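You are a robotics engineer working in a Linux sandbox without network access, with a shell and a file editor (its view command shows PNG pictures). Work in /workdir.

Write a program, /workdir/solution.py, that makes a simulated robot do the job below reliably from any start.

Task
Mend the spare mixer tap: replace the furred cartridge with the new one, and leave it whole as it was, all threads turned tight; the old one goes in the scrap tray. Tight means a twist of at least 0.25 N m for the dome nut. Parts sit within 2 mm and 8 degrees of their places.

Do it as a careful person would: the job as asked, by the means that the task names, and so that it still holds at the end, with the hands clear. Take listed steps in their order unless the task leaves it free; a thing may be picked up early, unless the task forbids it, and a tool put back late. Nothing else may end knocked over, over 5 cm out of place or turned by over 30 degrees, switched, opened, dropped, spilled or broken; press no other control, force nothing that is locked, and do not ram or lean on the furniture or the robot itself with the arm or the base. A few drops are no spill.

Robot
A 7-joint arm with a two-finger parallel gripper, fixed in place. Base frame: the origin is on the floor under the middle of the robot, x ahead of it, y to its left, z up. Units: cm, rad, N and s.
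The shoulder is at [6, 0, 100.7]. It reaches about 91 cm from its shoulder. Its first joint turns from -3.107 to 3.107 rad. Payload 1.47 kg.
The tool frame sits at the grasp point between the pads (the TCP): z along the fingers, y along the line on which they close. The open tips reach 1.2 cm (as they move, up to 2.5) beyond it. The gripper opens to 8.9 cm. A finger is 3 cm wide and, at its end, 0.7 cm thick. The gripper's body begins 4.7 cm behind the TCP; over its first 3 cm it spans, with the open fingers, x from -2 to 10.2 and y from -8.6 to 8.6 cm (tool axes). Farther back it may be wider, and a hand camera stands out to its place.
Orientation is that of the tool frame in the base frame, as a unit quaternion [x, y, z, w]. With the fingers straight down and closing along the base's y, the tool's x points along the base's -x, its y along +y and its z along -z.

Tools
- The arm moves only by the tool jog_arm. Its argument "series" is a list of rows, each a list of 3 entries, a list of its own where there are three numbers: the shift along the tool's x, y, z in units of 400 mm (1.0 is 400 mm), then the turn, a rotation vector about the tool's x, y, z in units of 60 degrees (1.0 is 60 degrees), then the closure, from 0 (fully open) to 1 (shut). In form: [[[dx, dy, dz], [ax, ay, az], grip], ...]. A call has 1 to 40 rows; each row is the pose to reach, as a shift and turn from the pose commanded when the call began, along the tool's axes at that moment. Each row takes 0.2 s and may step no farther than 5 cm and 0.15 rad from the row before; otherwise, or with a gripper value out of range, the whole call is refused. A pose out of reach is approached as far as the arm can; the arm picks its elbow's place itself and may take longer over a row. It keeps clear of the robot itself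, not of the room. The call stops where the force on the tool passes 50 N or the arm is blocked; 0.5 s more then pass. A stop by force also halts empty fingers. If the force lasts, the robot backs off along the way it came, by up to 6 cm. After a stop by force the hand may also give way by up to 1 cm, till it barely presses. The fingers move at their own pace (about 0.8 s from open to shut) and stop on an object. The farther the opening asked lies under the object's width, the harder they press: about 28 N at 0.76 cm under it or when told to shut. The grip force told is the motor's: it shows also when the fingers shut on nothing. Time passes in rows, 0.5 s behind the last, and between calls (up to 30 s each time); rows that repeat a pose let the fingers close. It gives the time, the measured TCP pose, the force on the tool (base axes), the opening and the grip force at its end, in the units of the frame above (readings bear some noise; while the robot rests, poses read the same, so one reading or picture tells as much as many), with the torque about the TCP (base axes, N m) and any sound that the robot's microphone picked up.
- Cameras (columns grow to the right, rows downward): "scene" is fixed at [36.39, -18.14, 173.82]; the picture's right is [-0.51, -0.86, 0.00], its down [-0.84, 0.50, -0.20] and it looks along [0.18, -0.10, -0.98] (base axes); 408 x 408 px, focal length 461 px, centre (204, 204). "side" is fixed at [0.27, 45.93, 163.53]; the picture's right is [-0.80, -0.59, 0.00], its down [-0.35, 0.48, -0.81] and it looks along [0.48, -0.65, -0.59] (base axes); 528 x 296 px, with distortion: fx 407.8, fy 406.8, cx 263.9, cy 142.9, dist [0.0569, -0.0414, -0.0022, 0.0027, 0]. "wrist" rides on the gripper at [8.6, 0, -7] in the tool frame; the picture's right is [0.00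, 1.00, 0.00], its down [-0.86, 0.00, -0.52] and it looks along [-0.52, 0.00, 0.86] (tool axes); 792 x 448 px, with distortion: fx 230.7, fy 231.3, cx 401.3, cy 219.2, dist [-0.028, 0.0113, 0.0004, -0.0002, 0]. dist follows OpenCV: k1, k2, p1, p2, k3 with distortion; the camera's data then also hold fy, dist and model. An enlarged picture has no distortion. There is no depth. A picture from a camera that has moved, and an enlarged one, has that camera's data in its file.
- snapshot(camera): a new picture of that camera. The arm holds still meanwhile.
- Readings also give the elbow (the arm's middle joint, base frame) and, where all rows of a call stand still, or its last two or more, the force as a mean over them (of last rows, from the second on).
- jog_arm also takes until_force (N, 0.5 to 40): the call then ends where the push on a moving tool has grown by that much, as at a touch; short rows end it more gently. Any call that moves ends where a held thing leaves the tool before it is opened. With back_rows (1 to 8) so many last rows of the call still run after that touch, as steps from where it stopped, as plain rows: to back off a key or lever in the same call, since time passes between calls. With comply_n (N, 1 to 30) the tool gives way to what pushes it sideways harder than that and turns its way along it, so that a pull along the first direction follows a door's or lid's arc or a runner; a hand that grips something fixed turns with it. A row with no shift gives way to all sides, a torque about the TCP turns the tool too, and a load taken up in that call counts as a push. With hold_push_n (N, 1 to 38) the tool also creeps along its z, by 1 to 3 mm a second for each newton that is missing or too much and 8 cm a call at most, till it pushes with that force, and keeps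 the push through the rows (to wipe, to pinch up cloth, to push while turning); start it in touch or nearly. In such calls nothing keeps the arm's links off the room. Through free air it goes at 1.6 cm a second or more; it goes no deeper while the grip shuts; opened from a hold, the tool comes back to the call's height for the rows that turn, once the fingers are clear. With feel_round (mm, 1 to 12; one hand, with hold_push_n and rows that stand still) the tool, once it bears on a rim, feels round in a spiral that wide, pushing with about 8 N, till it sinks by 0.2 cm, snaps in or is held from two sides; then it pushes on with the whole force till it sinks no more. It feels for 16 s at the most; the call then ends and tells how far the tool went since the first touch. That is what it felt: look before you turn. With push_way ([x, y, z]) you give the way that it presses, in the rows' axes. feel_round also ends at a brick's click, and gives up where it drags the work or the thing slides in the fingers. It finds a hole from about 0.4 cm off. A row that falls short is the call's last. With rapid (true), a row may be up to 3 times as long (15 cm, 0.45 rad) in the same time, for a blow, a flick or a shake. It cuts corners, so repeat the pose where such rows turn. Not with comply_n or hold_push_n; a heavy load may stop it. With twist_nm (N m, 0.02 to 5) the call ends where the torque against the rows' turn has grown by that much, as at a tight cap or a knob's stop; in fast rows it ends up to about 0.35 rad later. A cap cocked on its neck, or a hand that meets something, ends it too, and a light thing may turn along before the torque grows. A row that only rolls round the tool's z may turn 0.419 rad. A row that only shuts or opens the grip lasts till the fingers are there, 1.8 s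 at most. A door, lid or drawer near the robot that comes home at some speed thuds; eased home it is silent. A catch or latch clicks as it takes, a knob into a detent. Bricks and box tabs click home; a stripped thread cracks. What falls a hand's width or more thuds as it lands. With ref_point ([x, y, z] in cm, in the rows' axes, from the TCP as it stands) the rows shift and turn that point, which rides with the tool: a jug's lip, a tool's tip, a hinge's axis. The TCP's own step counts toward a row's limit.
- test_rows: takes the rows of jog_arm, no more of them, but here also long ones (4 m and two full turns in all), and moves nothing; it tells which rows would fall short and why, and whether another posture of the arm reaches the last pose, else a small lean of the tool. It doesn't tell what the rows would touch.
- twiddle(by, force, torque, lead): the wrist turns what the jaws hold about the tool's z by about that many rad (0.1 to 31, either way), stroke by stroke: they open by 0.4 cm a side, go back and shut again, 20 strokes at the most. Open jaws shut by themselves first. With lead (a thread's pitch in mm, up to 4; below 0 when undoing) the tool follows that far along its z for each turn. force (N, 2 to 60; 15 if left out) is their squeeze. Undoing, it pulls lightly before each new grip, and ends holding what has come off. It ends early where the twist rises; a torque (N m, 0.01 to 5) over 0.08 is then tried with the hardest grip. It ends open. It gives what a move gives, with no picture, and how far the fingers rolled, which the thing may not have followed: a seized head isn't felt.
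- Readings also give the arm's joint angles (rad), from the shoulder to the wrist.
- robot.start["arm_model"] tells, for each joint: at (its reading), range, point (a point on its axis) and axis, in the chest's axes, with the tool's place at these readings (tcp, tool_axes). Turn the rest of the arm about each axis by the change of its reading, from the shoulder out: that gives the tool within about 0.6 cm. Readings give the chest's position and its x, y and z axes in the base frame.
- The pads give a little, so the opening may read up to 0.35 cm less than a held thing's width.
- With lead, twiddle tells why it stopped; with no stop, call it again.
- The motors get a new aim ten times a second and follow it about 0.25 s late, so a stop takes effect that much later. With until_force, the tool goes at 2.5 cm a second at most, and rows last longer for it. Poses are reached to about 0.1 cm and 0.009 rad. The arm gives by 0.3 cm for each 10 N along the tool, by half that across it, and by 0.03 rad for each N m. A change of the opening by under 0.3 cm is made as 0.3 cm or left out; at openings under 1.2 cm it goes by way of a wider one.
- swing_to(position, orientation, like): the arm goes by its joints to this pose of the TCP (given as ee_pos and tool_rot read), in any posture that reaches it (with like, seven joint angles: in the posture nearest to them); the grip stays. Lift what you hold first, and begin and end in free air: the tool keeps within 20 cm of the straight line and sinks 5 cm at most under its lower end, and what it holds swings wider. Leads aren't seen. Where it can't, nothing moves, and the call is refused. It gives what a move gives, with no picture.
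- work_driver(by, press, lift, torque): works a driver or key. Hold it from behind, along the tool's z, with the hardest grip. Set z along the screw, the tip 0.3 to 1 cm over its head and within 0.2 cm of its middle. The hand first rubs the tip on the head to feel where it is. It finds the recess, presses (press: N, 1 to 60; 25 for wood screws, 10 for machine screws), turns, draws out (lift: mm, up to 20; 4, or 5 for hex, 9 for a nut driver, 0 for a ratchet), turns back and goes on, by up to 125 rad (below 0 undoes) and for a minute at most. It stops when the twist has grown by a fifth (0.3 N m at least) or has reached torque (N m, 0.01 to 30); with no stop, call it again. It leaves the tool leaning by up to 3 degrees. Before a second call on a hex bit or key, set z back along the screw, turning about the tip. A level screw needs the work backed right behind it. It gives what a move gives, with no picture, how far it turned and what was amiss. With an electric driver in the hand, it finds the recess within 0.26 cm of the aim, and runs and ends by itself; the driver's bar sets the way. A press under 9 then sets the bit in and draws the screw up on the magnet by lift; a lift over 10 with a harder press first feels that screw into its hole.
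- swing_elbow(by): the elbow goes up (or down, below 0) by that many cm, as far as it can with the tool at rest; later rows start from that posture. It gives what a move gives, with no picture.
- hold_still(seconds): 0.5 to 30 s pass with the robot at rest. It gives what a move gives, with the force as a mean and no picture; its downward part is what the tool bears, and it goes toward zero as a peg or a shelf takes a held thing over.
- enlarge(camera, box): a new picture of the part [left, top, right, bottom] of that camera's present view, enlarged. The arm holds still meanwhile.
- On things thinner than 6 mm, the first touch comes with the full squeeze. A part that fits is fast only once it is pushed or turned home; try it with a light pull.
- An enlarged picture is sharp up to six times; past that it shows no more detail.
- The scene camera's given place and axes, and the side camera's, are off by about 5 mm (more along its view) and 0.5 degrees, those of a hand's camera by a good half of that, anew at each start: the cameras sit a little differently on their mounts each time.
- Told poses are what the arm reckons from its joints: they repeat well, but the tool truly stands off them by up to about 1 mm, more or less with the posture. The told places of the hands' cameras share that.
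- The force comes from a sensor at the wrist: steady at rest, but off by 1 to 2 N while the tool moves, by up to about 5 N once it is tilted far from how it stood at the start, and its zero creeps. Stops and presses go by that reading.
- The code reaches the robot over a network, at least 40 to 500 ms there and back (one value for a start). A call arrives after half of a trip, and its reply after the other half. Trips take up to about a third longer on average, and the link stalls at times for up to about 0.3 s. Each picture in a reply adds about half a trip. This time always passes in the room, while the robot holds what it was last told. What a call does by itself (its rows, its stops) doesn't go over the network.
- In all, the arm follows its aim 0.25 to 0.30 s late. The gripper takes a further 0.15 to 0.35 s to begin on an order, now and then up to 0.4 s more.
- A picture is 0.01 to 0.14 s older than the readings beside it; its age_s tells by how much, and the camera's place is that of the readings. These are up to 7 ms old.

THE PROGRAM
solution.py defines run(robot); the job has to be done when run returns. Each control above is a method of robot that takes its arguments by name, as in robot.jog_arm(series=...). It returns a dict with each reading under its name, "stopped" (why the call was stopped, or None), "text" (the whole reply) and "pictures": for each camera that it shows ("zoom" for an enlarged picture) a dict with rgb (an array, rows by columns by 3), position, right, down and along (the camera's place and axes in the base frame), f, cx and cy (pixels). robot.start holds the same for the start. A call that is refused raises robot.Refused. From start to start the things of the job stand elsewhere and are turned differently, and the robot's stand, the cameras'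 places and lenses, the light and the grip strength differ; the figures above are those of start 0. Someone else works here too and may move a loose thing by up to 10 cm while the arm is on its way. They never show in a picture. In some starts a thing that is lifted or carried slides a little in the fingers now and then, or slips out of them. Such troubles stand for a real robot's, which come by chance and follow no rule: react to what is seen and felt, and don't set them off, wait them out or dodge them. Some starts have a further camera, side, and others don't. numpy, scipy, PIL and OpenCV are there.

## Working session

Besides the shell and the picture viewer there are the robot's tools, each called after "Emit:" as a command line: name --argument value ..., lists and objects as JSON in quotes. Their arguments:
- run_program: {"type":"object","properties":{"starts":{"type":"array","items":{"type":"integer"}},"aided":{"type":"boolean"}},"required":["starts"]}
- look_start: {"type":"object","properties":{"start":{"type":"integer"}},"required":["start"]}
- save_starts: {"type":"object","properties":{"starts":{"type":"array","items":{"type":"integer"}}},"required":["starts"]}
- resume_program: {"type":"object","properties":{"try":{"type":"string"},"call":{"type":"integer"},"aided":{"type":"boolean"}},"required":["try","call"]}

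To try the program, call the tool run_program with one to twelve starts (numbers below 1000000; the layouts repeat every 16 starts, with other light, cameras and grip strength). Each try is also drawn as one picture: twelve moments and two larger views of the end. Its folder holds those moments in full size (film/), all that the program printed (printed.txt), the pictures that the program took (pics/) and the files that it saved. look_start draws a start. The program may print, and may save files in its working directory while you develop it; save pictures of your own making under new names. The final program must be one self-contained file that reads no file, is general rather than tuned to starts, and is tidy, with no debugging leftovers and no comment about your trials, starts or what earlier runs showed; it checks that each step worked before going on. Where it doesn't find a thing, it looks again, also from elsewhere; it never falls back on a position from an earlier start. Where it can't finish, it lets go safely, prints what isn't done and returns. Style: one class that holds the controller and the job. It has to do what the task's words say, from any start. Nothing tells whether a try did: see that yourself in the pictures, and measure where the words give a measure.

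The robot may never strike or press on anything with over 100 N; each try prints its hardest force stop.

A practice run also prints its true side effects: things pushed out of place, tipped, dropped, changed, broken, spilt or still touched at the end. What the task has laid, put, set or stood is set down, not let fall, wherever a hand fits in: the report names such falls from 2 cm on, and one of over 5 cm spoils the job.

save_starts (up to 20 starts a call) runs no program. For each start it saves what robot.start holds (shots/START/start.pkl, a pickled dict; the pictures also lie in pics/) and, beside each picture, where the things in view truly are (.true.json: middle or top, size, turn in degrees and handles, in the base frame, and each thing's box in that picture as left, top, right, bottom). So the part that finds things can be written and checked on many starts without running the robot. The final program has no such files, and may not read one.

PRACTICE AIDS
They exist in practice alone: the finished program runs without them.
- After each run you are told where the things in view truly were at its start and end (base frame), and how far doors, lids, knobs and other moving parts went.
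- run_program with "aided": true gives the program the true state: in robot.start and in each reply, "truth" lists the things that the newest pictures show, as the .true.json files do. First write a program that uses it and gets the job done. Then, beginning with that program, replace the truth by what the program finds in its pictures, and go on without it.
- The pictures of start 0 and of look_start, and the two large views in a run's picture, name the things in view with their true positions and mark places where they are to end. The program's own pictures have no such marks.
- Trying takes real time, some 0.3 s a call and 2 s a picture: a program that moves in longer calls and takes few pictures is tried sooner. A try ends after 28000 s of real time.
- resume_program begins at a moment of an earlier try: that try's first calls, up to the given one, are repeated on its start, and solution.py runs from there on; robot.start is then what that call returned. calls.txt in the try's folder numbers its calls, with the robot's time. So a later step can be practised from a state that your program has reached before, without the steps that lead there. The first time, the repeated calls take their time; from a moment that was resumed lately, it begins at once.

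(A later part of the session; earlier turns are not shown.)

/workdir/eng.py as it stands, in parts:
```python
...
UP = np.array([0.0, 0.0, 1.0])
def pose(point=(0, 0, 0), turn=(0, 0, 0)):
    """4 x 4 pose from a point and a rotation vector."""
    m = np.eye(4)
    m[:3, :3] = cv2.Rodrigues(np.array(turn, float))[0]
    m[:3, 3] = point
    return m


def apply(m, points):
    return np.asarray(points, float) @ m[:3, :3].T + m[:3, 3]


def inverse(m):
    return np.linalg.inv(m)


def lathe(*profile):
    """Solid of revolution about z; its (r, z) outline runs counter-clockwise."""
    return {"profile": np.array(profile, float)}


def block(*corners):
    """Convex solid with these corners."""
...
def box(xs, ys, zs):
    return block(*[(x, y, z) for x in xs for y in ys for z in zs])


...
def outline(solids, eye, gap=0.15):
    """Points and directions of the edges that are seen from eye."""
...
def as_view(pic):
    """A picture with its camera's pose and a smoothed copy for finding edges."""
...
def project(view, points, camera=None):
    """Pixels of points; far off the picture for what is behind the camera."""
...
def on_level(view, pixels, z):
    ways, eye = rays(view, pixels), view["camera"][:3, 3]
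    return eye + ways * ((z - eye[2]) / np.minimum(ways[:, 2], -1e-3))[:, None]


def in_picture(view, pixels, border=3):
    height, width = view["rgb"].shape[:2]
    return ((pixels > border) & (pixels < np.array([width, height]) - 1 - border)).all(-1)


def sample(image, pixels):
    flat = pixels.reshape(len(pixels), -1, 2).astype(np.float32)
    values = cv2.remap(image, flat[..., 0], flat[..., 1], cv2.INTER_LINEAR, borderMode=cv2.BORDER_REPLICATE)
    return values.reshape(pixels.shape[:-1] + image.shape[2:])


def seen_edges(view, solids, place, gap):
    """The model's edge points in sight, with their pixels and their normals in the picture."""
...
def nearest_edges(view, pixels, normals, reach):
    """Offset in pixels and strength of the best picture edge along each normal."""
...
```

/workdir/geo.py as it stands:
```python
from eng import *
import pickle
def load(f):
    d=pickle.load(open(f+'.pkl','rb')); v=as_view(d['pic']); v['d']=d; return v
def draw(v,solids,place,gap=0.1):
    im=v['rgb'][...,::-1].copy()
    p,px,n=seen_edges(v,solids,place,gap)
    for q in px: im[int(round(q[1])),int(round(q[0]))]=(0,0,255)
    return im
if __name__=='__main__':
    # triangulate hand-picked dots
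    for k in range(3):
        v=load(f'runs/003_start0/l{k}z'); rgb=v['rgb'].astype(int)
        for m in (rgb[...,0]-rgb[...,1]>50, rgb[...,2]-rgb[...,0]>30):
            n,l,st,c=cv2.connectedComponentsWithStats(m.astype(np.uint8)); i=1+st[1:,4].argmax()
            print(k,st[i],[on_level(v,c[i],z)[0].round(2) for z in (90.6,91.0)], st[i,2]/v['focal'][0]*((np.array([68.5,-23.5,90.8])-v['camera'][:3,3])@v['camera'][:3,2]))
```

```bash
cd /workdir; cat > geo2.py <<'E'
from geo import *
def cart(g):
    return [lathe((0,0),(g['r0'],0),(g['r'],g['z0']),(g['r'],g['z1']),(g['r1'],g['z1b']),(g['rn'],g['z1b']),(g['rn'],g['z2']),(g['rn2'],g['z2b']),(0,g['z2b'])),
      block(*[(sx*a,sy*a,z) for sx in(-1,1) for sy in(-1,1) for a,z in((g['s'],g['z2b']),(g['s'],g['z3']),(g['s2'],g['z4']))]),
      block(*[(sx*a,y,z) for sx in(-1,1) for y in(-1.72,-g['ly']) for a,z in((g['l0'],g['lz0']),(g['l'],g['lz1']),(g['l'],g['lz2']))])]
G=dict(r0=1.6,z0=0.15,r=1.75,z1=4.0,r1=1.7,z1b=4.05,rn=1.25,z2=4.8,rn2=1.2,z2b=4.9,s=0.45,z3=6.6,s2=0.35,z4=6.8,ly=2.05,l0=0.15,l=0.27,lz0=1.9,lz1=2.1,lz2=2.6)
def fit(items,G,free,model,cam,camfree,reaches):
    # items: (view, placefun(G))
    G=dict(G)
    for reach in reaches:
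        data=[]
        for v,pf in items:
            v['camera']=v['told']@pose(cam[:3],cam[3:])
            sol=model(G); pl=pf(G)
            p,px,n=seen_edges(v,sol,pl,0.06)
            off,st=nearest_edges(v,px,n,reach); ok=st>1.0
            J=[]
            for k in free:
                G2=dict(G);G2[k]+=0.003
                p2,_=outline(model(G2),apply(inverse(pl),v['camera'][:3,3]),0.004) if k not in('x','y','z','yaw') else (None,None)
                if p2 is None: d=project(v,apply(pf(G2),p))-px; J.append((d*n).sum(1)/0.003); continue
                from scipy.spatial import cKDTree
                q=p2[cKDTree(p2).query(p)[1]]; d=((project(v,apply(pl,q))-px)*n).sum(1)/0.003
                d[np.linalg.norm(q-p,axis=1)>0.01]=0; J.append(d)
            for i in camfree:
                c2=cam.copy();c2[i]+=1e-4
                J.append(((project(v,apply(pl,p),v['told']@pose(c2[:3],c2[3:]))-px)*n).sum(1)/1e-4)
            data.append((np.array(J).T[ok],off[ok]))
        J=np.vstack([d[0] for d in data]);r=np.concatenate([d[1] for d in data])
        pri=np.diag([8.0]*len(free)+[3.0 if i<3 else 150 for i in camfree]); x0=np.r_[np.zeros(len(free)),cam[camfree]]
        x=np.zeros(J.shape[1])
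        for it in range(8):
            w=1/(1+((J@x-r)/(reach/4))**2)
            x=np.linalg.solve(J.T@(J*w[:,None])+pri@pri,J.T@(w*r)-pri@pri@x0)
        for k,d in zip(free,x): G[k]+=d
        cam=cam.copy();cam[camfree]+=x[len(free):]
    print(reach,'med',np.median(np.abs(r)),len(r)); print({k:round(float(v),3) for k,v in G.items()},cam.round(4))
    for v,pf in items: v['camera']=v['told']@pose(cam[:3],cam[3:])
    return G,cam
if __name__=='__main__':
    G.update(x=52.46,y=-15.04,z=74,yaw=np.radians(164))
    pf=lambda g:pose([g['x'],g['y'],g['z']],g['yaw']*UP)
    items=[(load(f'runs/006_start0/c{k}z'),pf) for k in range(4)]
    G,cam=fit(items,G,['x','y','yaw'],cart,np.zeros(6),list(range(6)),[20,14,10,8,6])
    G,cam=fit(items,G,['x','y','yaw','z1','z1b','rn','z2','z2b','rn2','s','s2','z3','l','ly','lz0','lz1','lz2','l0'],cart,cam,list(range(6)),[10,8,6,5,4,3,3])
    ims=[cv2.resize(draw(v,cart(G),pf(G))[40:400,270:530],None,fx=2,fy=2,interpolation=cv2.INTER_NEAREST)[::-1,::-1] for v,_ in items]
    cv2.imwrite('pics/m.png',np.hstack(ims))
E
time python3 geo2.py
```

```text
6 med 0.9576743952929974 4269
{'r0': 1.6, 'z0': 0.15, 'r': 1.75, 'z1': 4.0, 'r1': 1.7, 'z1b': 4.05, 'rn': 1.25, 'z2': 4.8, 'rn2': 1.2, 'z2b': 4.9, 's': 0.45, 'z3': 6.6, 's2': 0.35, 'z4': 6.8, 'ly': 2.05, 'l0': 0.15, 'l': 0.27, 'lz0': 1.9, 'lz1': 2.1, 'lz2': 2.6, 'x': 52.473, 'y': -14.916, 'z': 74.0, 'yaw': 2.87} [ 0.0893 -0.2332  0.0058 -0.0013 -0.0056  0.006 ]
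3 med 0.6257457435131073 3954
{'r0': 1.6, 'z0': 0.15, 'r': 1.75, 'z1': 3.995, 'r1': 1.7, 'z1b': 3.985, 'rn': 1.257, 'z2': 4.99, 'rn2': 1.155, 'z2b': 4.794, 's': 0.454, 'z3': 6.599, 's2': 0.333, 'z4': 6.8, 'ly': 2.064, 'l0': 0.159, 'l': 0.285, 'lz0': 1.967, 'lz1': 2.199, 'lz2': 2.824, 'x': 52.474, 'y': -14.916, 'z': 74.0, 'yaw': 2.868} [ 7.680e-02 -2.312e-01  3.750e-02 -1.000e-04 -4.800e-03  4.600e-03]
real	3m38.378s
user	2m16.908s
sys	1m22.242s
```

View /workdir/pics/m.png

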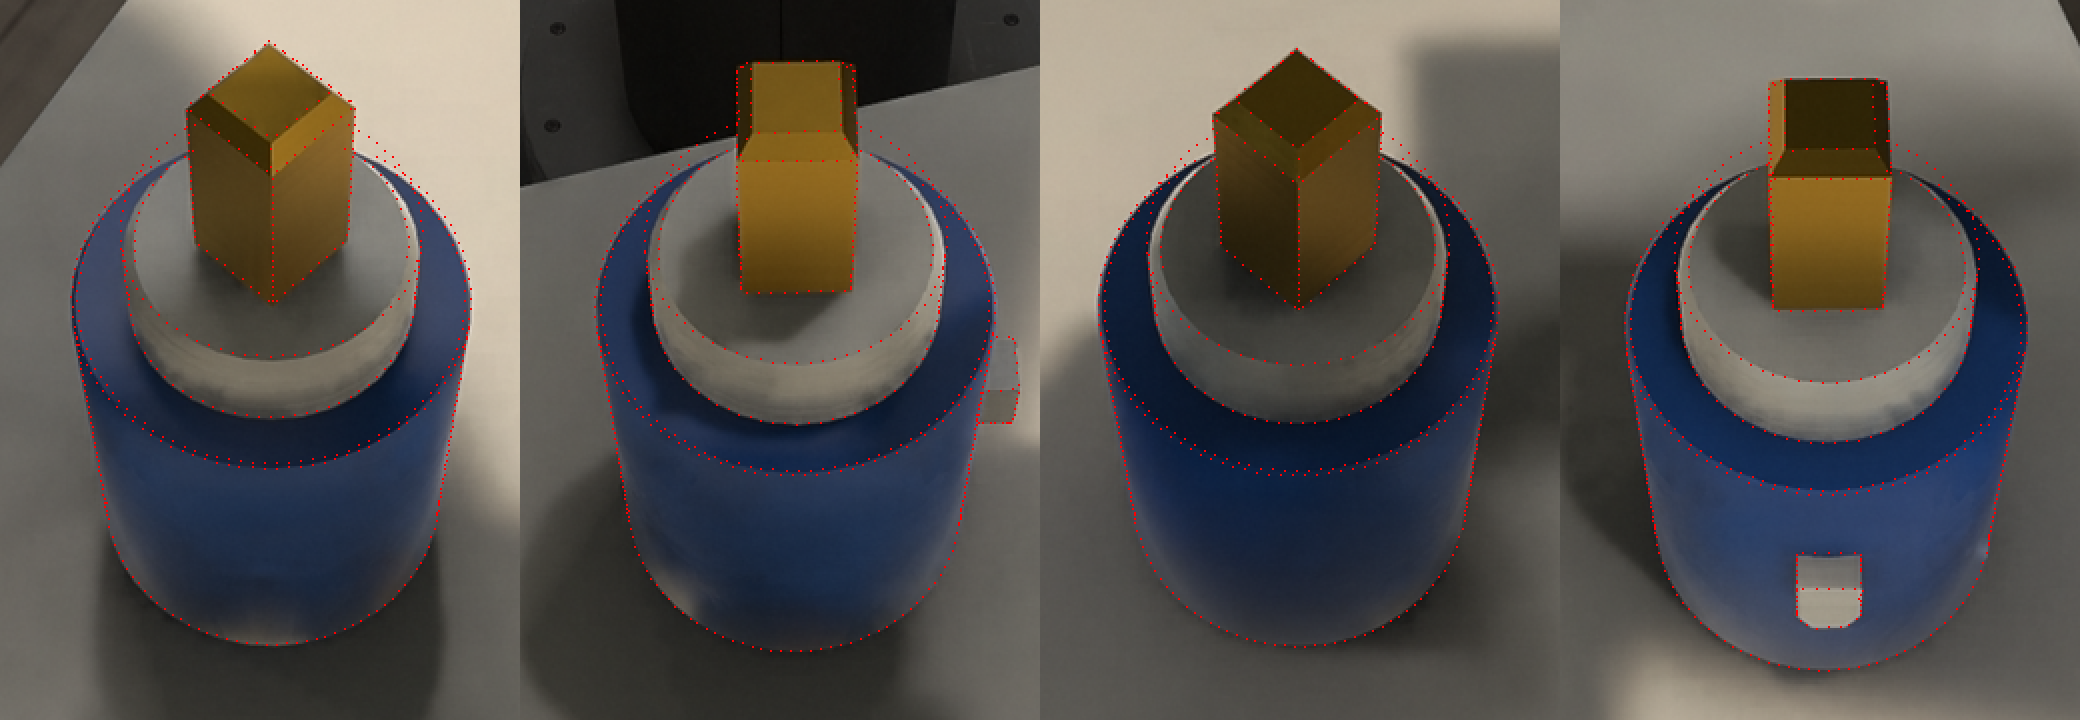

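```bash
cd /workdir; export OMP_NUM_THREADS=1; cat > geo3.py <<'E'
from geo import *
cam=np.array([7.680e-02,-2.312e-01,3.750e-02,-1.000e-04,-4.800e-03,4.600e-03])
def L(f):
    v=load(f); v['camera']=v['told']@pose(cam[:3],cam[3:]); return v
def heat(views,c,rs,zs):
    out=np.zeros((len(zs),len(rs)))
    for v in views:
        gx=cv2.Sobel(v['soft'],cv2.CV_32F,1,0)/8; gy=cv2.Sobel(v['soft'],cv2.CV_32F,0,1)/8
        e=v['camera'][:2,3]-c; a=np.arctan2(e[1],e[0])+np.linspace(-1.5,1.5,60)
        for i,z in enumerate(zs):
            P=np.stack([c[0]+rs[:,None]*np.cos(a),c[1]+rs[:,None]*np.sin(a),z+0*rs[:,None]*a],-1)
            px=project(v,P); t=np.gradient(px,axis=1); t/=np.linalg.norm(t,axis=-1,keepdims=True)
            g=np.linalg.norm(sample(gx,px)*t[...,1:]-sample(gy,px)*t[...,:1],axis=-1)
            out[i]+=(np.sqrt(np.minimum(g,10))*in_picture(v,px)).mean(1)/len(views)
    from scipy.ndimage import maximum_filter
    pk=np.argwhere(out==maximum_filter(out,7)); pk=sorted(pk,key=lambda p:-out[tuple(p)])[:9]
    print([(round(rs[j],2),round(zs[i],2),round(out[i,j],1)) for i,j in pk].__repr__().replace('np.float64',''))
if __name__=='__main__':
    c=np.array([68.52,-23.48]); rs=np.arange(1,3.6,0.02)
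    print('lever',end=' '); heat([L(f'runs/003_start0/l{k}z') for k in range(3)]+[L('runs/002_start0/tap1z'),L('runs/002_start0/tap2z')],c,rs,np.arange(84,92,0.02))
    print('nut',end=' '); heat([L('runs/003_start0/nz')],c,rs,np.arange(84,89,0.02))
    print('collar',end=' '); heat([L(f'runs/005_start0/s{k}z') for k in range(3)],c,rs,np.arange(83,87,0.02))
    # pictures with a metric grid on the plane x = tap axis (side elevation) and plan views
    def elev(f,us,zs,sc):
        v=L(f); uu,zz=np.meshgrid(np.arange(*us,1/sc),np.arange(zs[1],zs[0],-1/sc))
        P=np.stack([c[0]+0*uu,c[1]-uu,zz],-1); im=sample(v['rgb'],project(v,P))[...,::-1].copy()
        for u in range(us[0],us[1]):
            im[::3,int((u-us[0])*sc)]=(0,255,0) if u%5 else (0,0,255)
        for z in range(zs[0]+1,zs[1]):
            im[int((zs[1]-z)*sc),::3]=(0,255,0) if z%5 else (0,0,255)
        return im
    cv2.imwrite('pics/m.png',np.vstack([elev('runs/002_start0/tap1',(-5,21),(73,94),30),elev('runs/002_start0/tap1z',(-5,21),(83,94),30)]))
    v=L('runs/003_start0/lg')
    print(on_level(v,[[792-285/0.8,448-331/0.8],[792-344/0.8,448-331/0.8]],91.7))
E
python3 geo3.py
```

```text
lever [((2.76), (87.6), (2.1)), ((1.92), (90.86), (2.1)), ((2.2), (88.2), (2.1)), ((2.22), (88.06), (2.1)), ((2.26), (90.46), (2.0)), ((2.88), (84.48), (1.9)), ((2.9), (84.2), (1.7)), ((1.72), (86.66), (1.6)), ((3.08), (88.7), (1.5))]
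nut [((1.12), (87.72), (3.2)), ((1.12), (87.74), (3.2)), ((1.12), (87.76), (3.2)), ((1.14), (87.76), (3.2)), ((1.14), (87.78), (3.2)), ((1.14), (87.8), (3.2)), ((1.14), (87.82), (3.2)), ((1.16), (87.82), (3.2)), ((1.3), (87.82), (3.2))]
collar [((2.08), (84.2), (2.5)), ((2.0), (85.76), (2.4)), ((2.88), (84.14), (2.2)), ((1.88), (85.74), (2.1)), ((1.84), (85.46), (2.1)), ((1.8), (85.3), (2.0)), ((1.74), (85.18), (2.0)), ((2.78), (84.24), (2.0)), ((2.1), (85.56), (1.9))]
[[ 67.73188224 -33.07653675  91.7       ]
 [ 69.26001822 -33.08678786  91.7       ]]
```

View /workdir/pics/m.png

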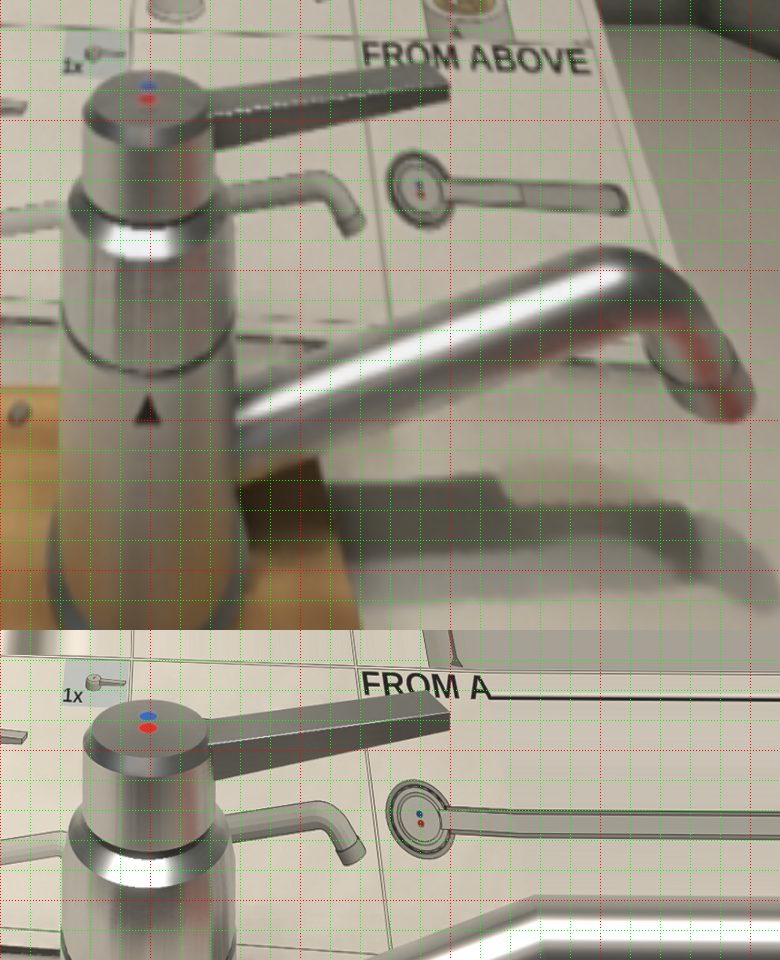

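```bash
cd /workdir; export OMP_NUM_THREADS=1; cat > models.py <<'E'
from eng import *
CARTRIDGE = [
    lathe((0, 0), (1.6, 0), (1.75, 0.15), (1.75, 4.0), (1.25, 4.0), (1.25, 4.8), (0, 4.8)),
    block(*[(i * a, j * a, z) for i in (-1, 1) for j in (-1, 1) for a, z in ((0.45, 4.8), (0.45, 6.6), (0.33, 6.8))]),
    block(*[(i * a, y, z) for i in (-1, 1) for y in (-1.72, -2.06) for a, z in ((0.16, 2.0), (0.28, 2.2), (0.28, 2.8))]),
]
NUT = [lathe((2.15, 0), (2.8, 0), (2.8, 2.9), (2.25, 3.5), (1.37, 3.5), (1.37, 2.65), (2.15, 2.65))]
LEVER = [
    lathe((0, 0), (2.2, 0), (2.2, 2.4), (1.92, 2.8), (0, 2.8)),
    block(*[(x, j * a, z) for j in (-1, 1) for x, a, z in ((1.5, 0.9, 1.1), (1.5, 0.9, 2.4), (9.6, 0.77, 3.0), (9.6, 0.77, 3.6))]),
    {"circles": [((0, -0.4, 2.82), 0.3), ((0, 0.4, 2.82), 0.3)]},
]
BODY = [lathe((0, 1.5), (3.2, 1.5), (3.2, 1.9), (2.85, 2.2), (2.85, 10.15), (2.78, 10.25), (2.1, 10.25), (2.1, 11.6), (2.0, 11.75), (1.9, 11.75), (1.78, 11.55), (1.78, 9), (0, 9)),
        box((-6,7),(-5.5,5.5),(0,1.5))]
E
cat > geo4.py <<'E'
from geo3 import *
from models import *
c=[68.52,-23.48]; y=-np.pi/2*UP
ims=[draw(L('runs/003_start0/nz'),NUT,pose([*c,84.4])),draw(L('runs/005_start0/npz'),NUT,pose([64,-8,74])),
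draw(L('runs/002_start0/tap1z'),LEVER,pose([*c,88.1],y)),draw(L('runs/002_start0/tap2z'),LEVER,pose([*c,88.1],y)),
draw(L('runs/003_start0/lg'),LEVER,pose([*c,88.1],y)),draw(L('runs/005_start0/s2'),BODY,pose([*c,74],y),0.2),draw(L('runs/005_start0/s2z'),BODY,pose([*c,74],y)),draw(L('runs/002_start0/tap2z'),BODY,pose([*c,74],y))]
ims=[i[:447][::-1,::-1] for i in ims]
cv2.imwrite('pics/m.png',np.vstack([np.hstack(ims[i*2:i*2+2]) for i in range(4)]))
E
python3 geo4.py
```

```text
(no output)
```

View /workdir/pics/m.png

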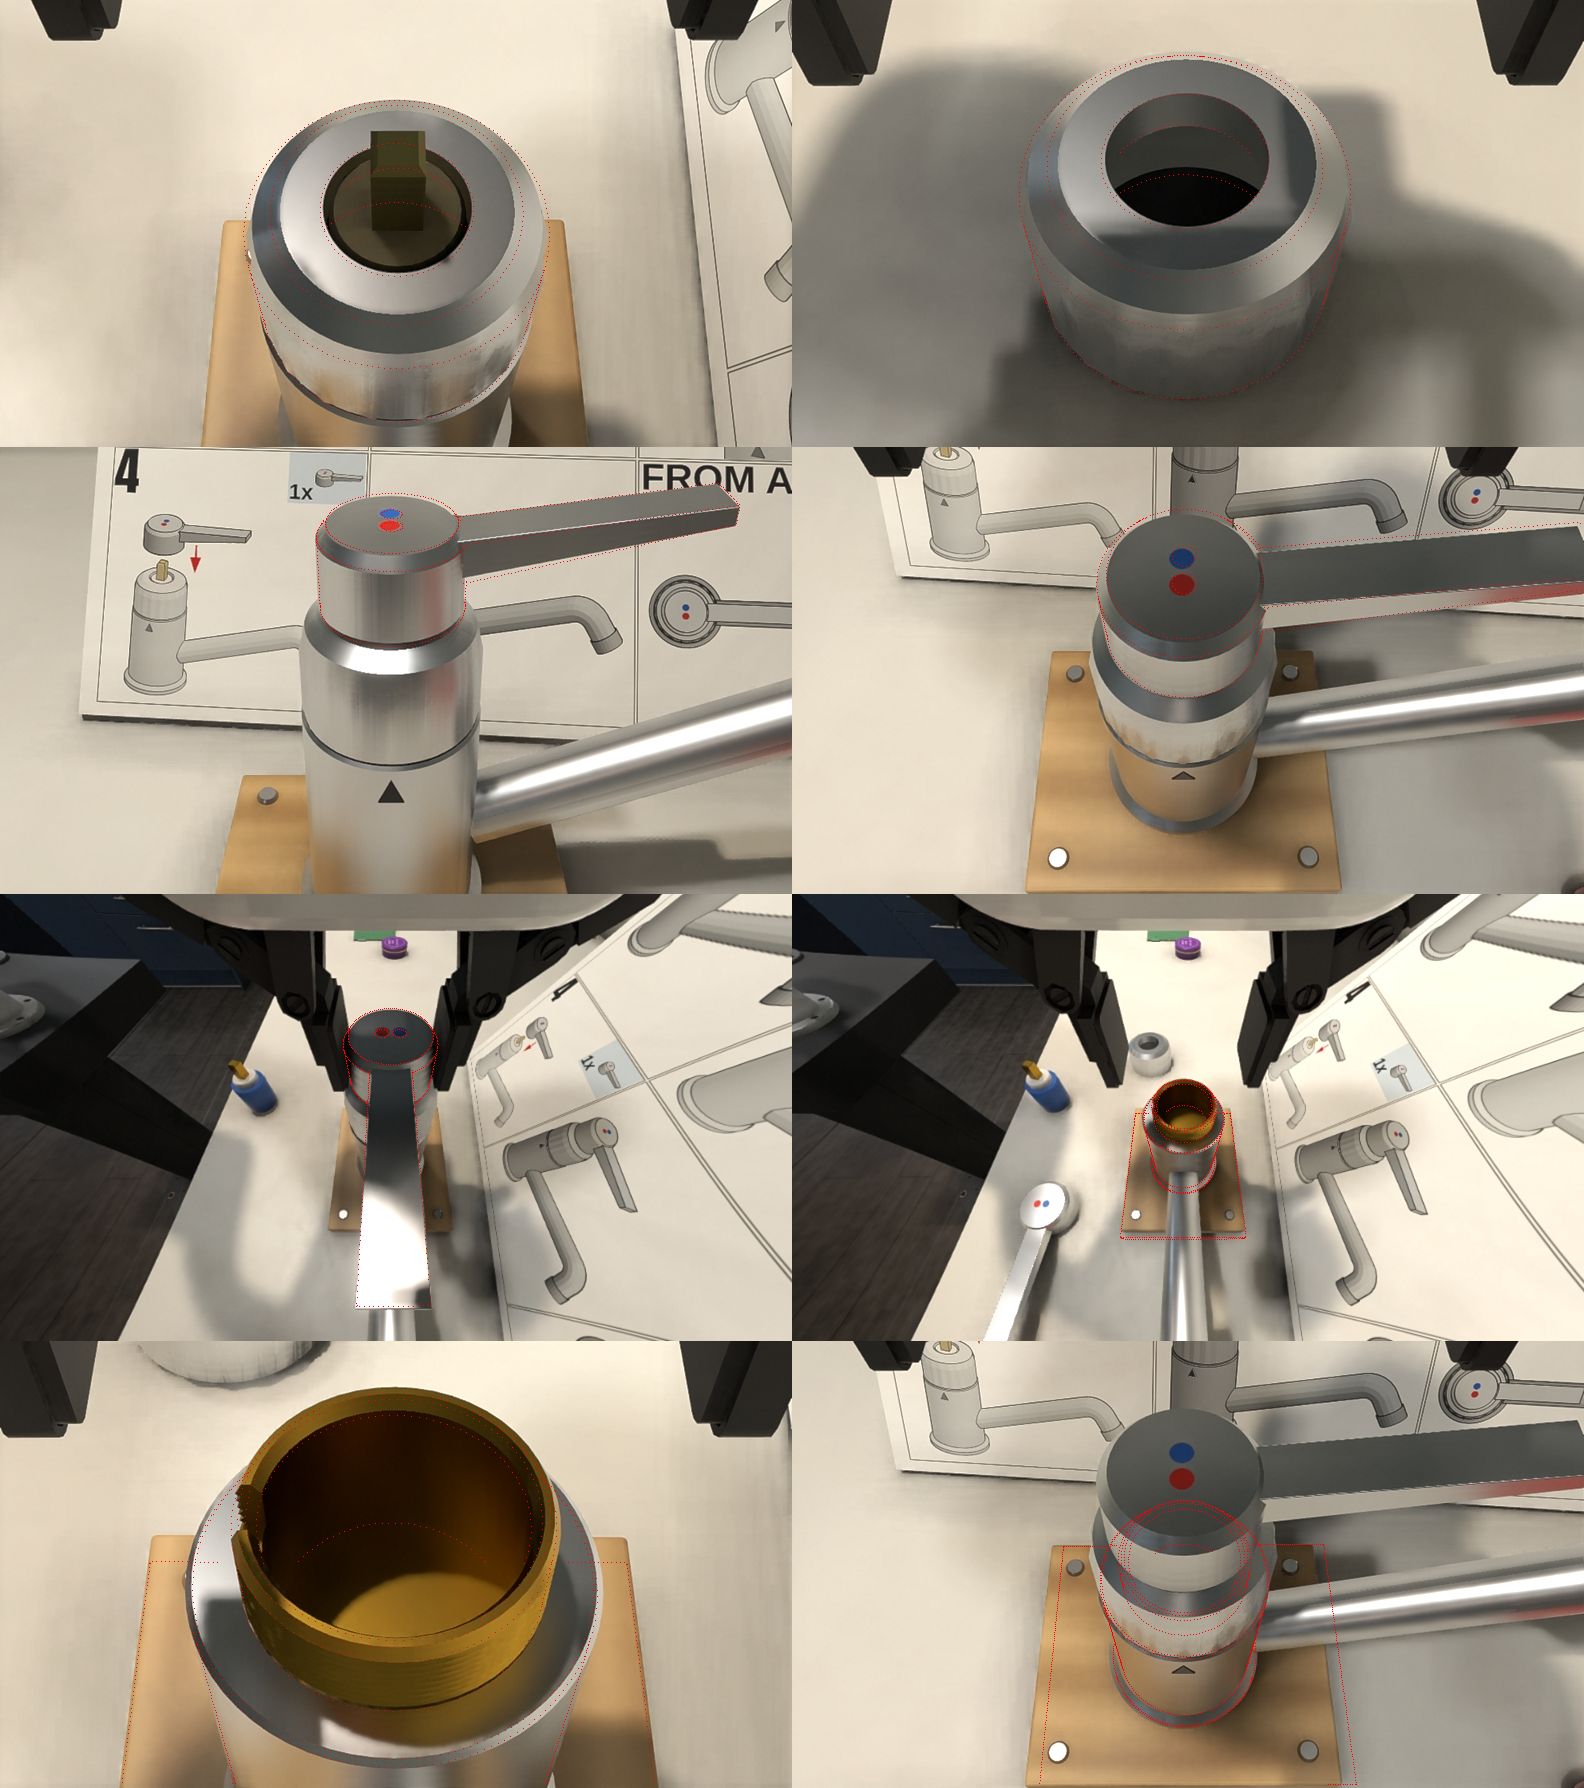

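```bash
cd /workdir; export OMP_NUM_THREADS=1; cat > geo5.py <<'E'
from geo3 import *
import eng
from models import *
def fitdims(items,G,free,model,reaches,gap=0.1):
    G=dict(G); real=eng.hidden
    for reach in reaches:
        data=[]
        for v,pf in items:
            pl=pf(G); eye=apply(inverse(pl),v['camera'][:3,3])
            eng.hidden=lambda s,p,e:np.zeros(len(p),bool)
            p,w=outline(model(G),eye,gap); px=project(v,apply(pl,p))
            al=project(v,apply(pl,p+0.01*w))-px; al/=np.linalg.norm(al,axis=1,keepdims=True)+1e-9; n=al@np.array([[0,1.],[-1,0]])
            keep=~real(model(G),p,eye)&in_picture(v,px); J=[]
            for k in free:
                for e in (1e-4,-1e-4):
                    G2=dict(G);G2[k]+=e; p2,_=outline(model(G2),eye,gap)
                    if len(p2)==len(p): break
                else: p2=p
                J.append(((project(v,apply(pf(G2),p2))-px)*n).sum(1)/e)
            eng.hidden=real
            off,st=nearest_edges(v,px[keep],n[keep],reach); ok=st>1
            data.append((np.array(J).T[keep][ok],off[ok]))
        J=np.vstack([d[0] for d in data]);r=np.concatenate([d[1] for d in data]); x=np.zeros(len(free))
        for it in range(8):
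            w=1/(1+((J@x-r)/(reach/4))**2)
            x=np.linalg.solve(J.T@(J*w[:,None])+np.eye(len(x))*PRI,J.T@(w*r))
        for k,d in zip(free,x): G[k]+=d
    print('med',np.median(np.abs(r)).round(2),{k:round(float(v),3) for k,v in G.items()}); return G
PRI=200
y=-np.pi/2*UP
nut=lambda g:[lathe((g['ri'],0),(g['r'],0),(g['r'],g['z0']),(g['r1'],g['z1']),(g['r2'],3.5),(g['rh'],3.5),(g['rh'],g['zh']),(g['ri'],g['zh']))]
G=dict(ri=2.2,r=2.8,z0=2.3,r1=2.7,z1=3.0,r2=2.15,rh=1.37,zh=2.65,x=64,y=-8,x2=68.52,y2=-23.48,z2=84.4,z=74)
it=[(L('runs/005_start0/npz'),lambda g:pose([g['x'],g['y'],g['z']]))]+[(L(f),lambda g:pose([g['x2'],g['y2'],g['z2']])) for f in ['runs/003_start0/nz','runs/002_start0/tap1z']]
G=fitdims(it,G,['x','y','x2','y2','ri','r1','z1','r2','rh','zh'],nut,[8,6,5,4,3])
ims=[draw(v,nut(G),pf(G)) for v,pf in it]
lev=lambda g:[lathe((0,0),(2.2,0),(2.2,g['z1']),(g['r2'],g['z2']),(0,g['z2'])),
    block(*[(x,j*a,z) for j in(-1,1) for x,a,z in((1.5,g['a0'],g['b0']),(1.5,g['a0'],g['t0']),(g['l'],g['a1'],g['b1']),(g['l'],g['a1'],g['t1']))]),
    {"circles": [((0,-g['d'],g['z2']+.02),g['rd']),((0,g['d'],g['z2']+.02),g['rd'])]}]
G=dict(z1=2.4,r2=1.92,z2=2.8,a0=.85,a1=.8,b0=1.2,t0=2.4,l=9.6,b1=3.0,t1=3.6,d=.4,rd=.3,x=68.52,y=-23.48,yaw=-np.pi/2)
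pf=lambda g:pose([g['x'],g['y'],88.1],g['yaw']*UP)
it=[(L(f),pf) for f in ['runs/003_start0/l0z','runs/003_start0/l1z','runs/003_start0/l2z','runs/002_start0/tap1z','runs/002_start0/tap2z','runs/003_start0/l0','runs/003_start0/l1','runs/003_start0/l2','runs/003_start0/lg']]
G=fitdims(it,G,list(G),lev,[6,5,4,3,3])
ims+=[draw(v,lev(G),pf(G)) for v,pf in it[:3:2]]
# card
def card(g):
    w,h=g['w'],g['h']; e=[((-w,0,0),(w,0,0)),((-w,0,h),(w,0,h)),((-w,0,0),(-w,0,h)),((w,0,0),(w,0,h))]
    return [{'edges':e}]
v=L('runs/002_start0/card')
print(on_level(v,[[792-303,448-328],[792-572,448-345]],74.2))
PRI=0.5
G=dict(w=21.5,h=31,x=79.5,y=-28.7,yaw=np.radians(-94),lean=0.55,z=74.2)
b=on_level(v,[[792-303,448-328],[792-572,448-345]],74.2); G['x'],G['y']=b.mean(0)[:2]; G['w']=np.linalg.norm(b[0]-b[1])/2
pf=lambda g:pose([g['x'],g['y'],g['z']],g['yaw']*UP)@pose(turn=[-g['lean'],0,0])
it=[(L(f),pf) for f in ['runs/002_start0/card','runs/002_start0/tap1','runs/002_start0/tap2','runs/003_start0/l0','runs/003_start0/l2']]
G=fitdims(it,G,['w','h','x','y','yaw','lean'],card,[20,14,10,6,4,3],0.5)
ims+=[draw(v,card(G),pf(G),0.4) for v,pf in it[:1]]
uu,zz=np.meshgrid(np.arange(-24,24,1/16.5)[:792],np.arange(34,-2,-1/16.5)[:594])
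im=sample(v['rgb'],project(v,apply(pf(G),np.stack([uu,0*uu,zz],-1))))[...,::-1]
cv2.imwrite('pics/m2.png',im)
ims=[i[:447][::-1,::-1] for i in ims]
cv2.imwrite('pics/m.png',np.vstack([np.hstack(ims[i*2:i*2+2]) for i in range(3)]))
E
time python3 geo5.py
```

```text
med 0.74 {'ri': 2.316, 'r': 2.8, 'z0': 2.3, 'r1': 2.658, 'z1': 3.095, 'r2': 2.107, 'rh': 1.335, 'zh': 2.626, 'x': 64.035, 'y': -7.973, 'x2': 68.527, 'y2': -23.445, 'z2': 84.4, 'z': 74.0}
med 0.47 {'z1': 2.281, 'r2': 1.911, 'z2': 2.7, 'a0': 0.798, 'a1': 0.808, 'b0': 1.222, 't0': 2.455, 'l': 9.647, 'b1': 3.008, 't1': 3.559, 'd': 0.391, 'rd': 0.298, 'x': 68.522, 'y': -23.412, 'yaw': -1.575}
[[ 79.84854992  -7.31099063  74.2       ]
 [ 76.51608309 -49.80195859  74.2       ]]
med 0.42 {'w': 21.211, 'h': 30.447, 'x': 77.887, 'y': -28.506, 'yaw': -1.65, 'lean': 0.519, 'z': 74.2}
real	0m5.130s
user	0m4.223s
sys	0m0.877s
```

View /workdir/pics/m.png

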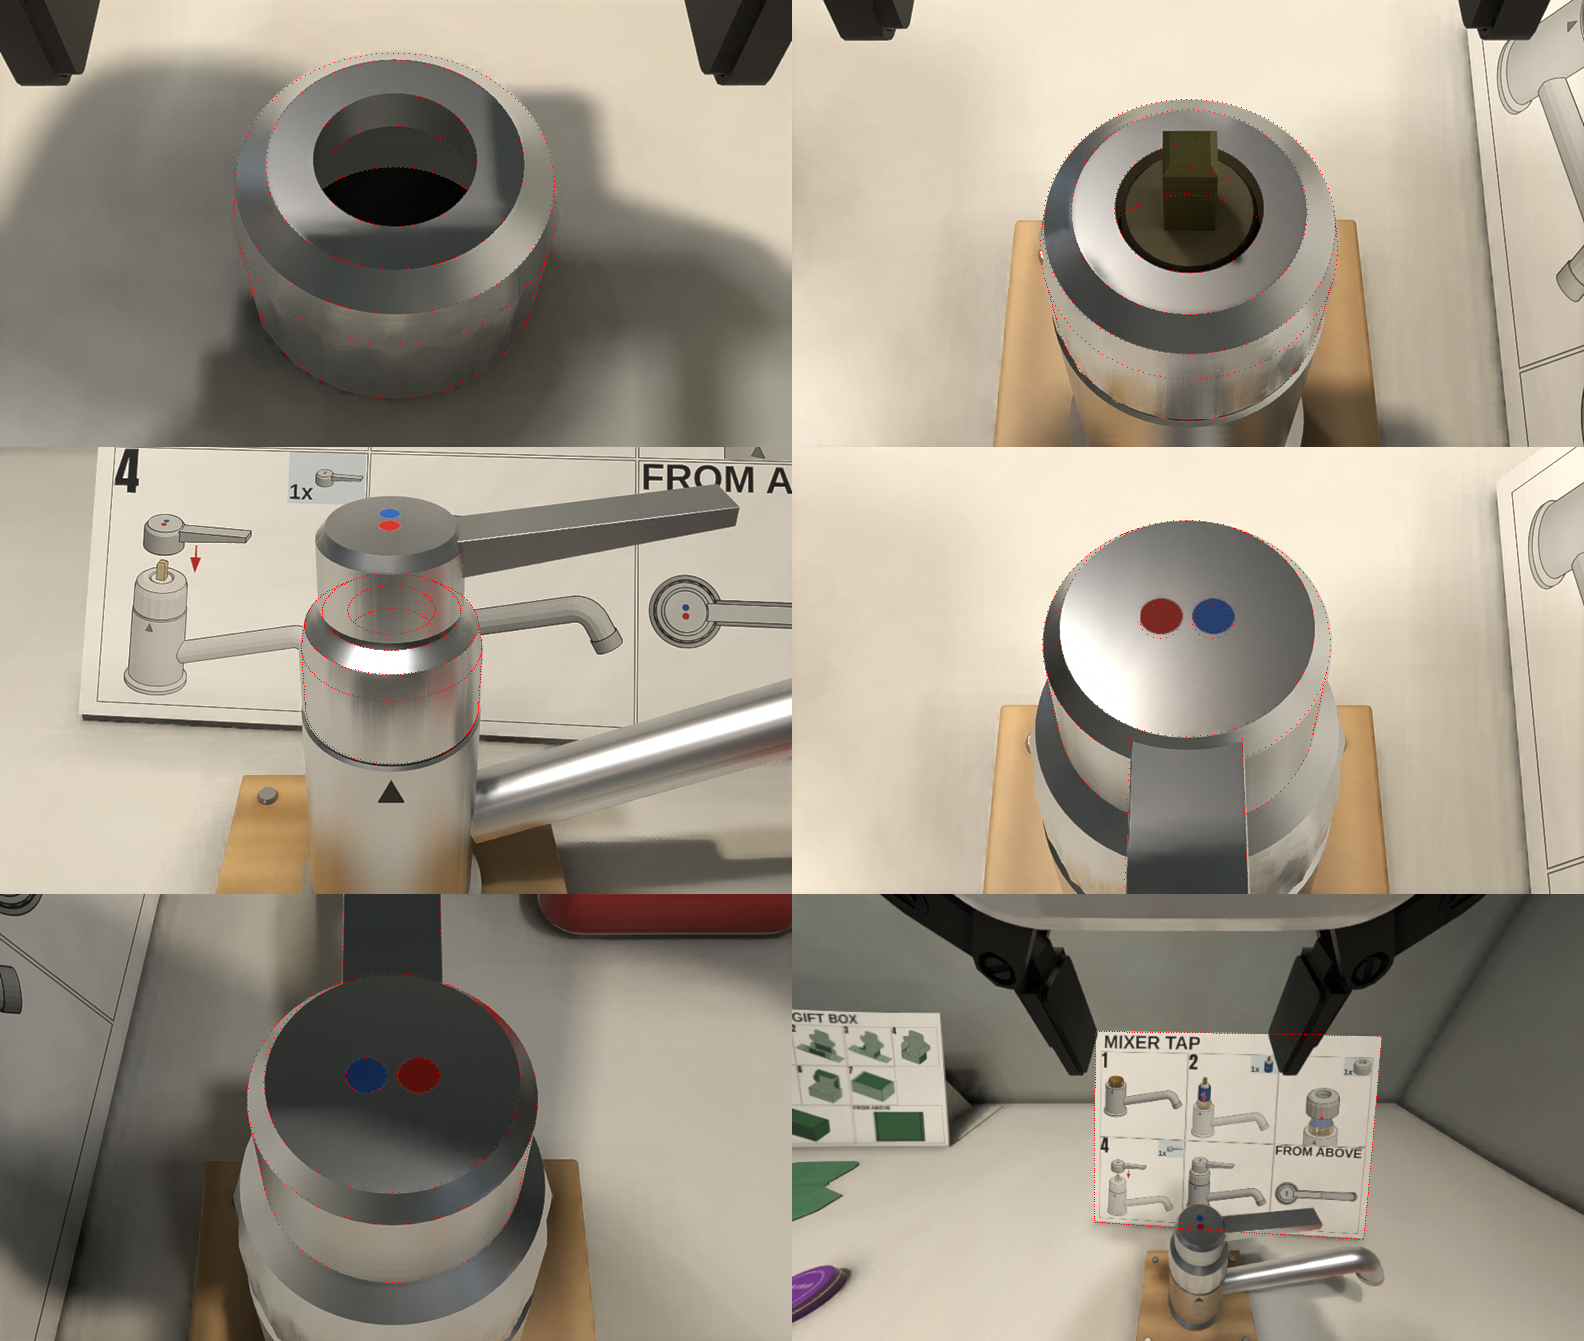

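View /workdir/pics/m2.png

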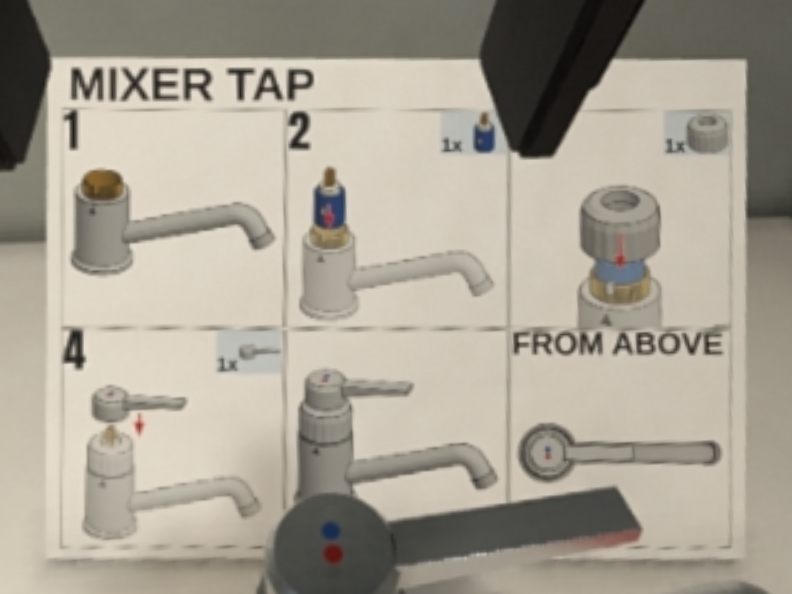

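```bash
cd /workdir; export OMP_NUM_THREADS=1; cat > geo6.py <<'E'
from eng import *
import pickle
ims=[]
for s in range(16):
    d=pickle.load(open(f'shots/{s}/start.pkl','rb')); print(s,d['joint angles'],d['elbow'])
for s,ax in ((15,0),(13,0),(2,0),(6,1),(3,1),(10,1)):
    d=pickle.load(open(f'shots/{s}/start.pkl','rb')); v=as_view(d['pictures']['side'])
    uu,zz=np.meshgrid(np.arange(-13,13,0.1),np.arange(32,-4,-0.1))
    P=np.array(d['ee_pos'])+zz[...,None]*UP+uu[...,None]*(np.array([-1,0,0]) if ax==0 else np.array([0,1,0]))
    im=cv2.convertScaleAbs(sample(v['rgb'],project(v,P))[...,::-1].copy(),alpha=1.4)
    for u in range(-10,11,5): im[::3,int((u+13)*10)]=(0,255,0)
    for z in range(0,31,5): im[int((32-z)*10),::3]=(0,255,0)
    ims.append(im)
cv2.imwrite('pics/m.png',np.hstack(ims))
E
python3 geo6.py
```

```text
0 [-0.588, -0.021, -0.028, 1.679, 0.0, 1.484, 2.524] [9.79, -2.69, 130.09]
1 [-1.52, -0.799, 0.759, 2.138, 0.518, 1.635, 2.244] [8.71, 18.48, 123.81]
2 [1.122, -0.195, 0.009, 1.89, 0.002, 1.447, -2.009] [5.69, -0.5, 130.49]
3 [1.384, -0.695, -0.761, 1.777, -0.482, 1.869, -2.543] [6.6, -16.19, 125.6]
4 [1.339, -0.56, -0.667, 1.913, -0.335, 1.681, -2.428] [6.41, -12.49, 127.68]
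5 [-1.709, -0.702, 0.789, 1.88, 0.487, 1.772, 2.194] [11.91, 15.39, 125.49]
6 [-0.735, -0.264, 0.26, 1.991, 0.068, 1.403, 2.646] [4.89, 2.8, 130.3]
7 [-0.529, 0.059, -0.072, 1.461, 0.005, 1.623, 2.541] [11.79, -3.81, 129.61]
8 [-1.216, -0.131, -0.028, 1.766, -0.003, 1.506, 1.899] [6.3, -1.3, 130.39]
9 [-0.571, -0.204, -0.176, 1.878, -0.035, 1.464, 2.403] [4.81, -0.28, 130.4]
10 [-0.969, -0.305, 0.002, 1.836, 0.0, 1.609, 2.176] [3.89, 3.12, 130.21]
11 [-1.449, -0.728, 0.719, 1.881, 0.469, 1.822, 2.398] [7.41, 16.79, 125.2]
12 [-1.272, 0.068, -0.021, 1.58, 0.0, 1.496, 1.85] [8.01, -6.9, 129.6]
13 [1.492, -0.838, -0.75, 1.813, -0.576, 1.946, -2.44] [8.11, -19.41, 123.19]
14 [-0.784, -0.082, -0.038, 1.765, -0.003, 1.457, 2.32] [7.89, -2.11, 130.3]
15 [-1.518, -0.794, 0.85, 2.019, 0.571, 1.691, 2.374] [8.98, 18.69, 123.69]
```

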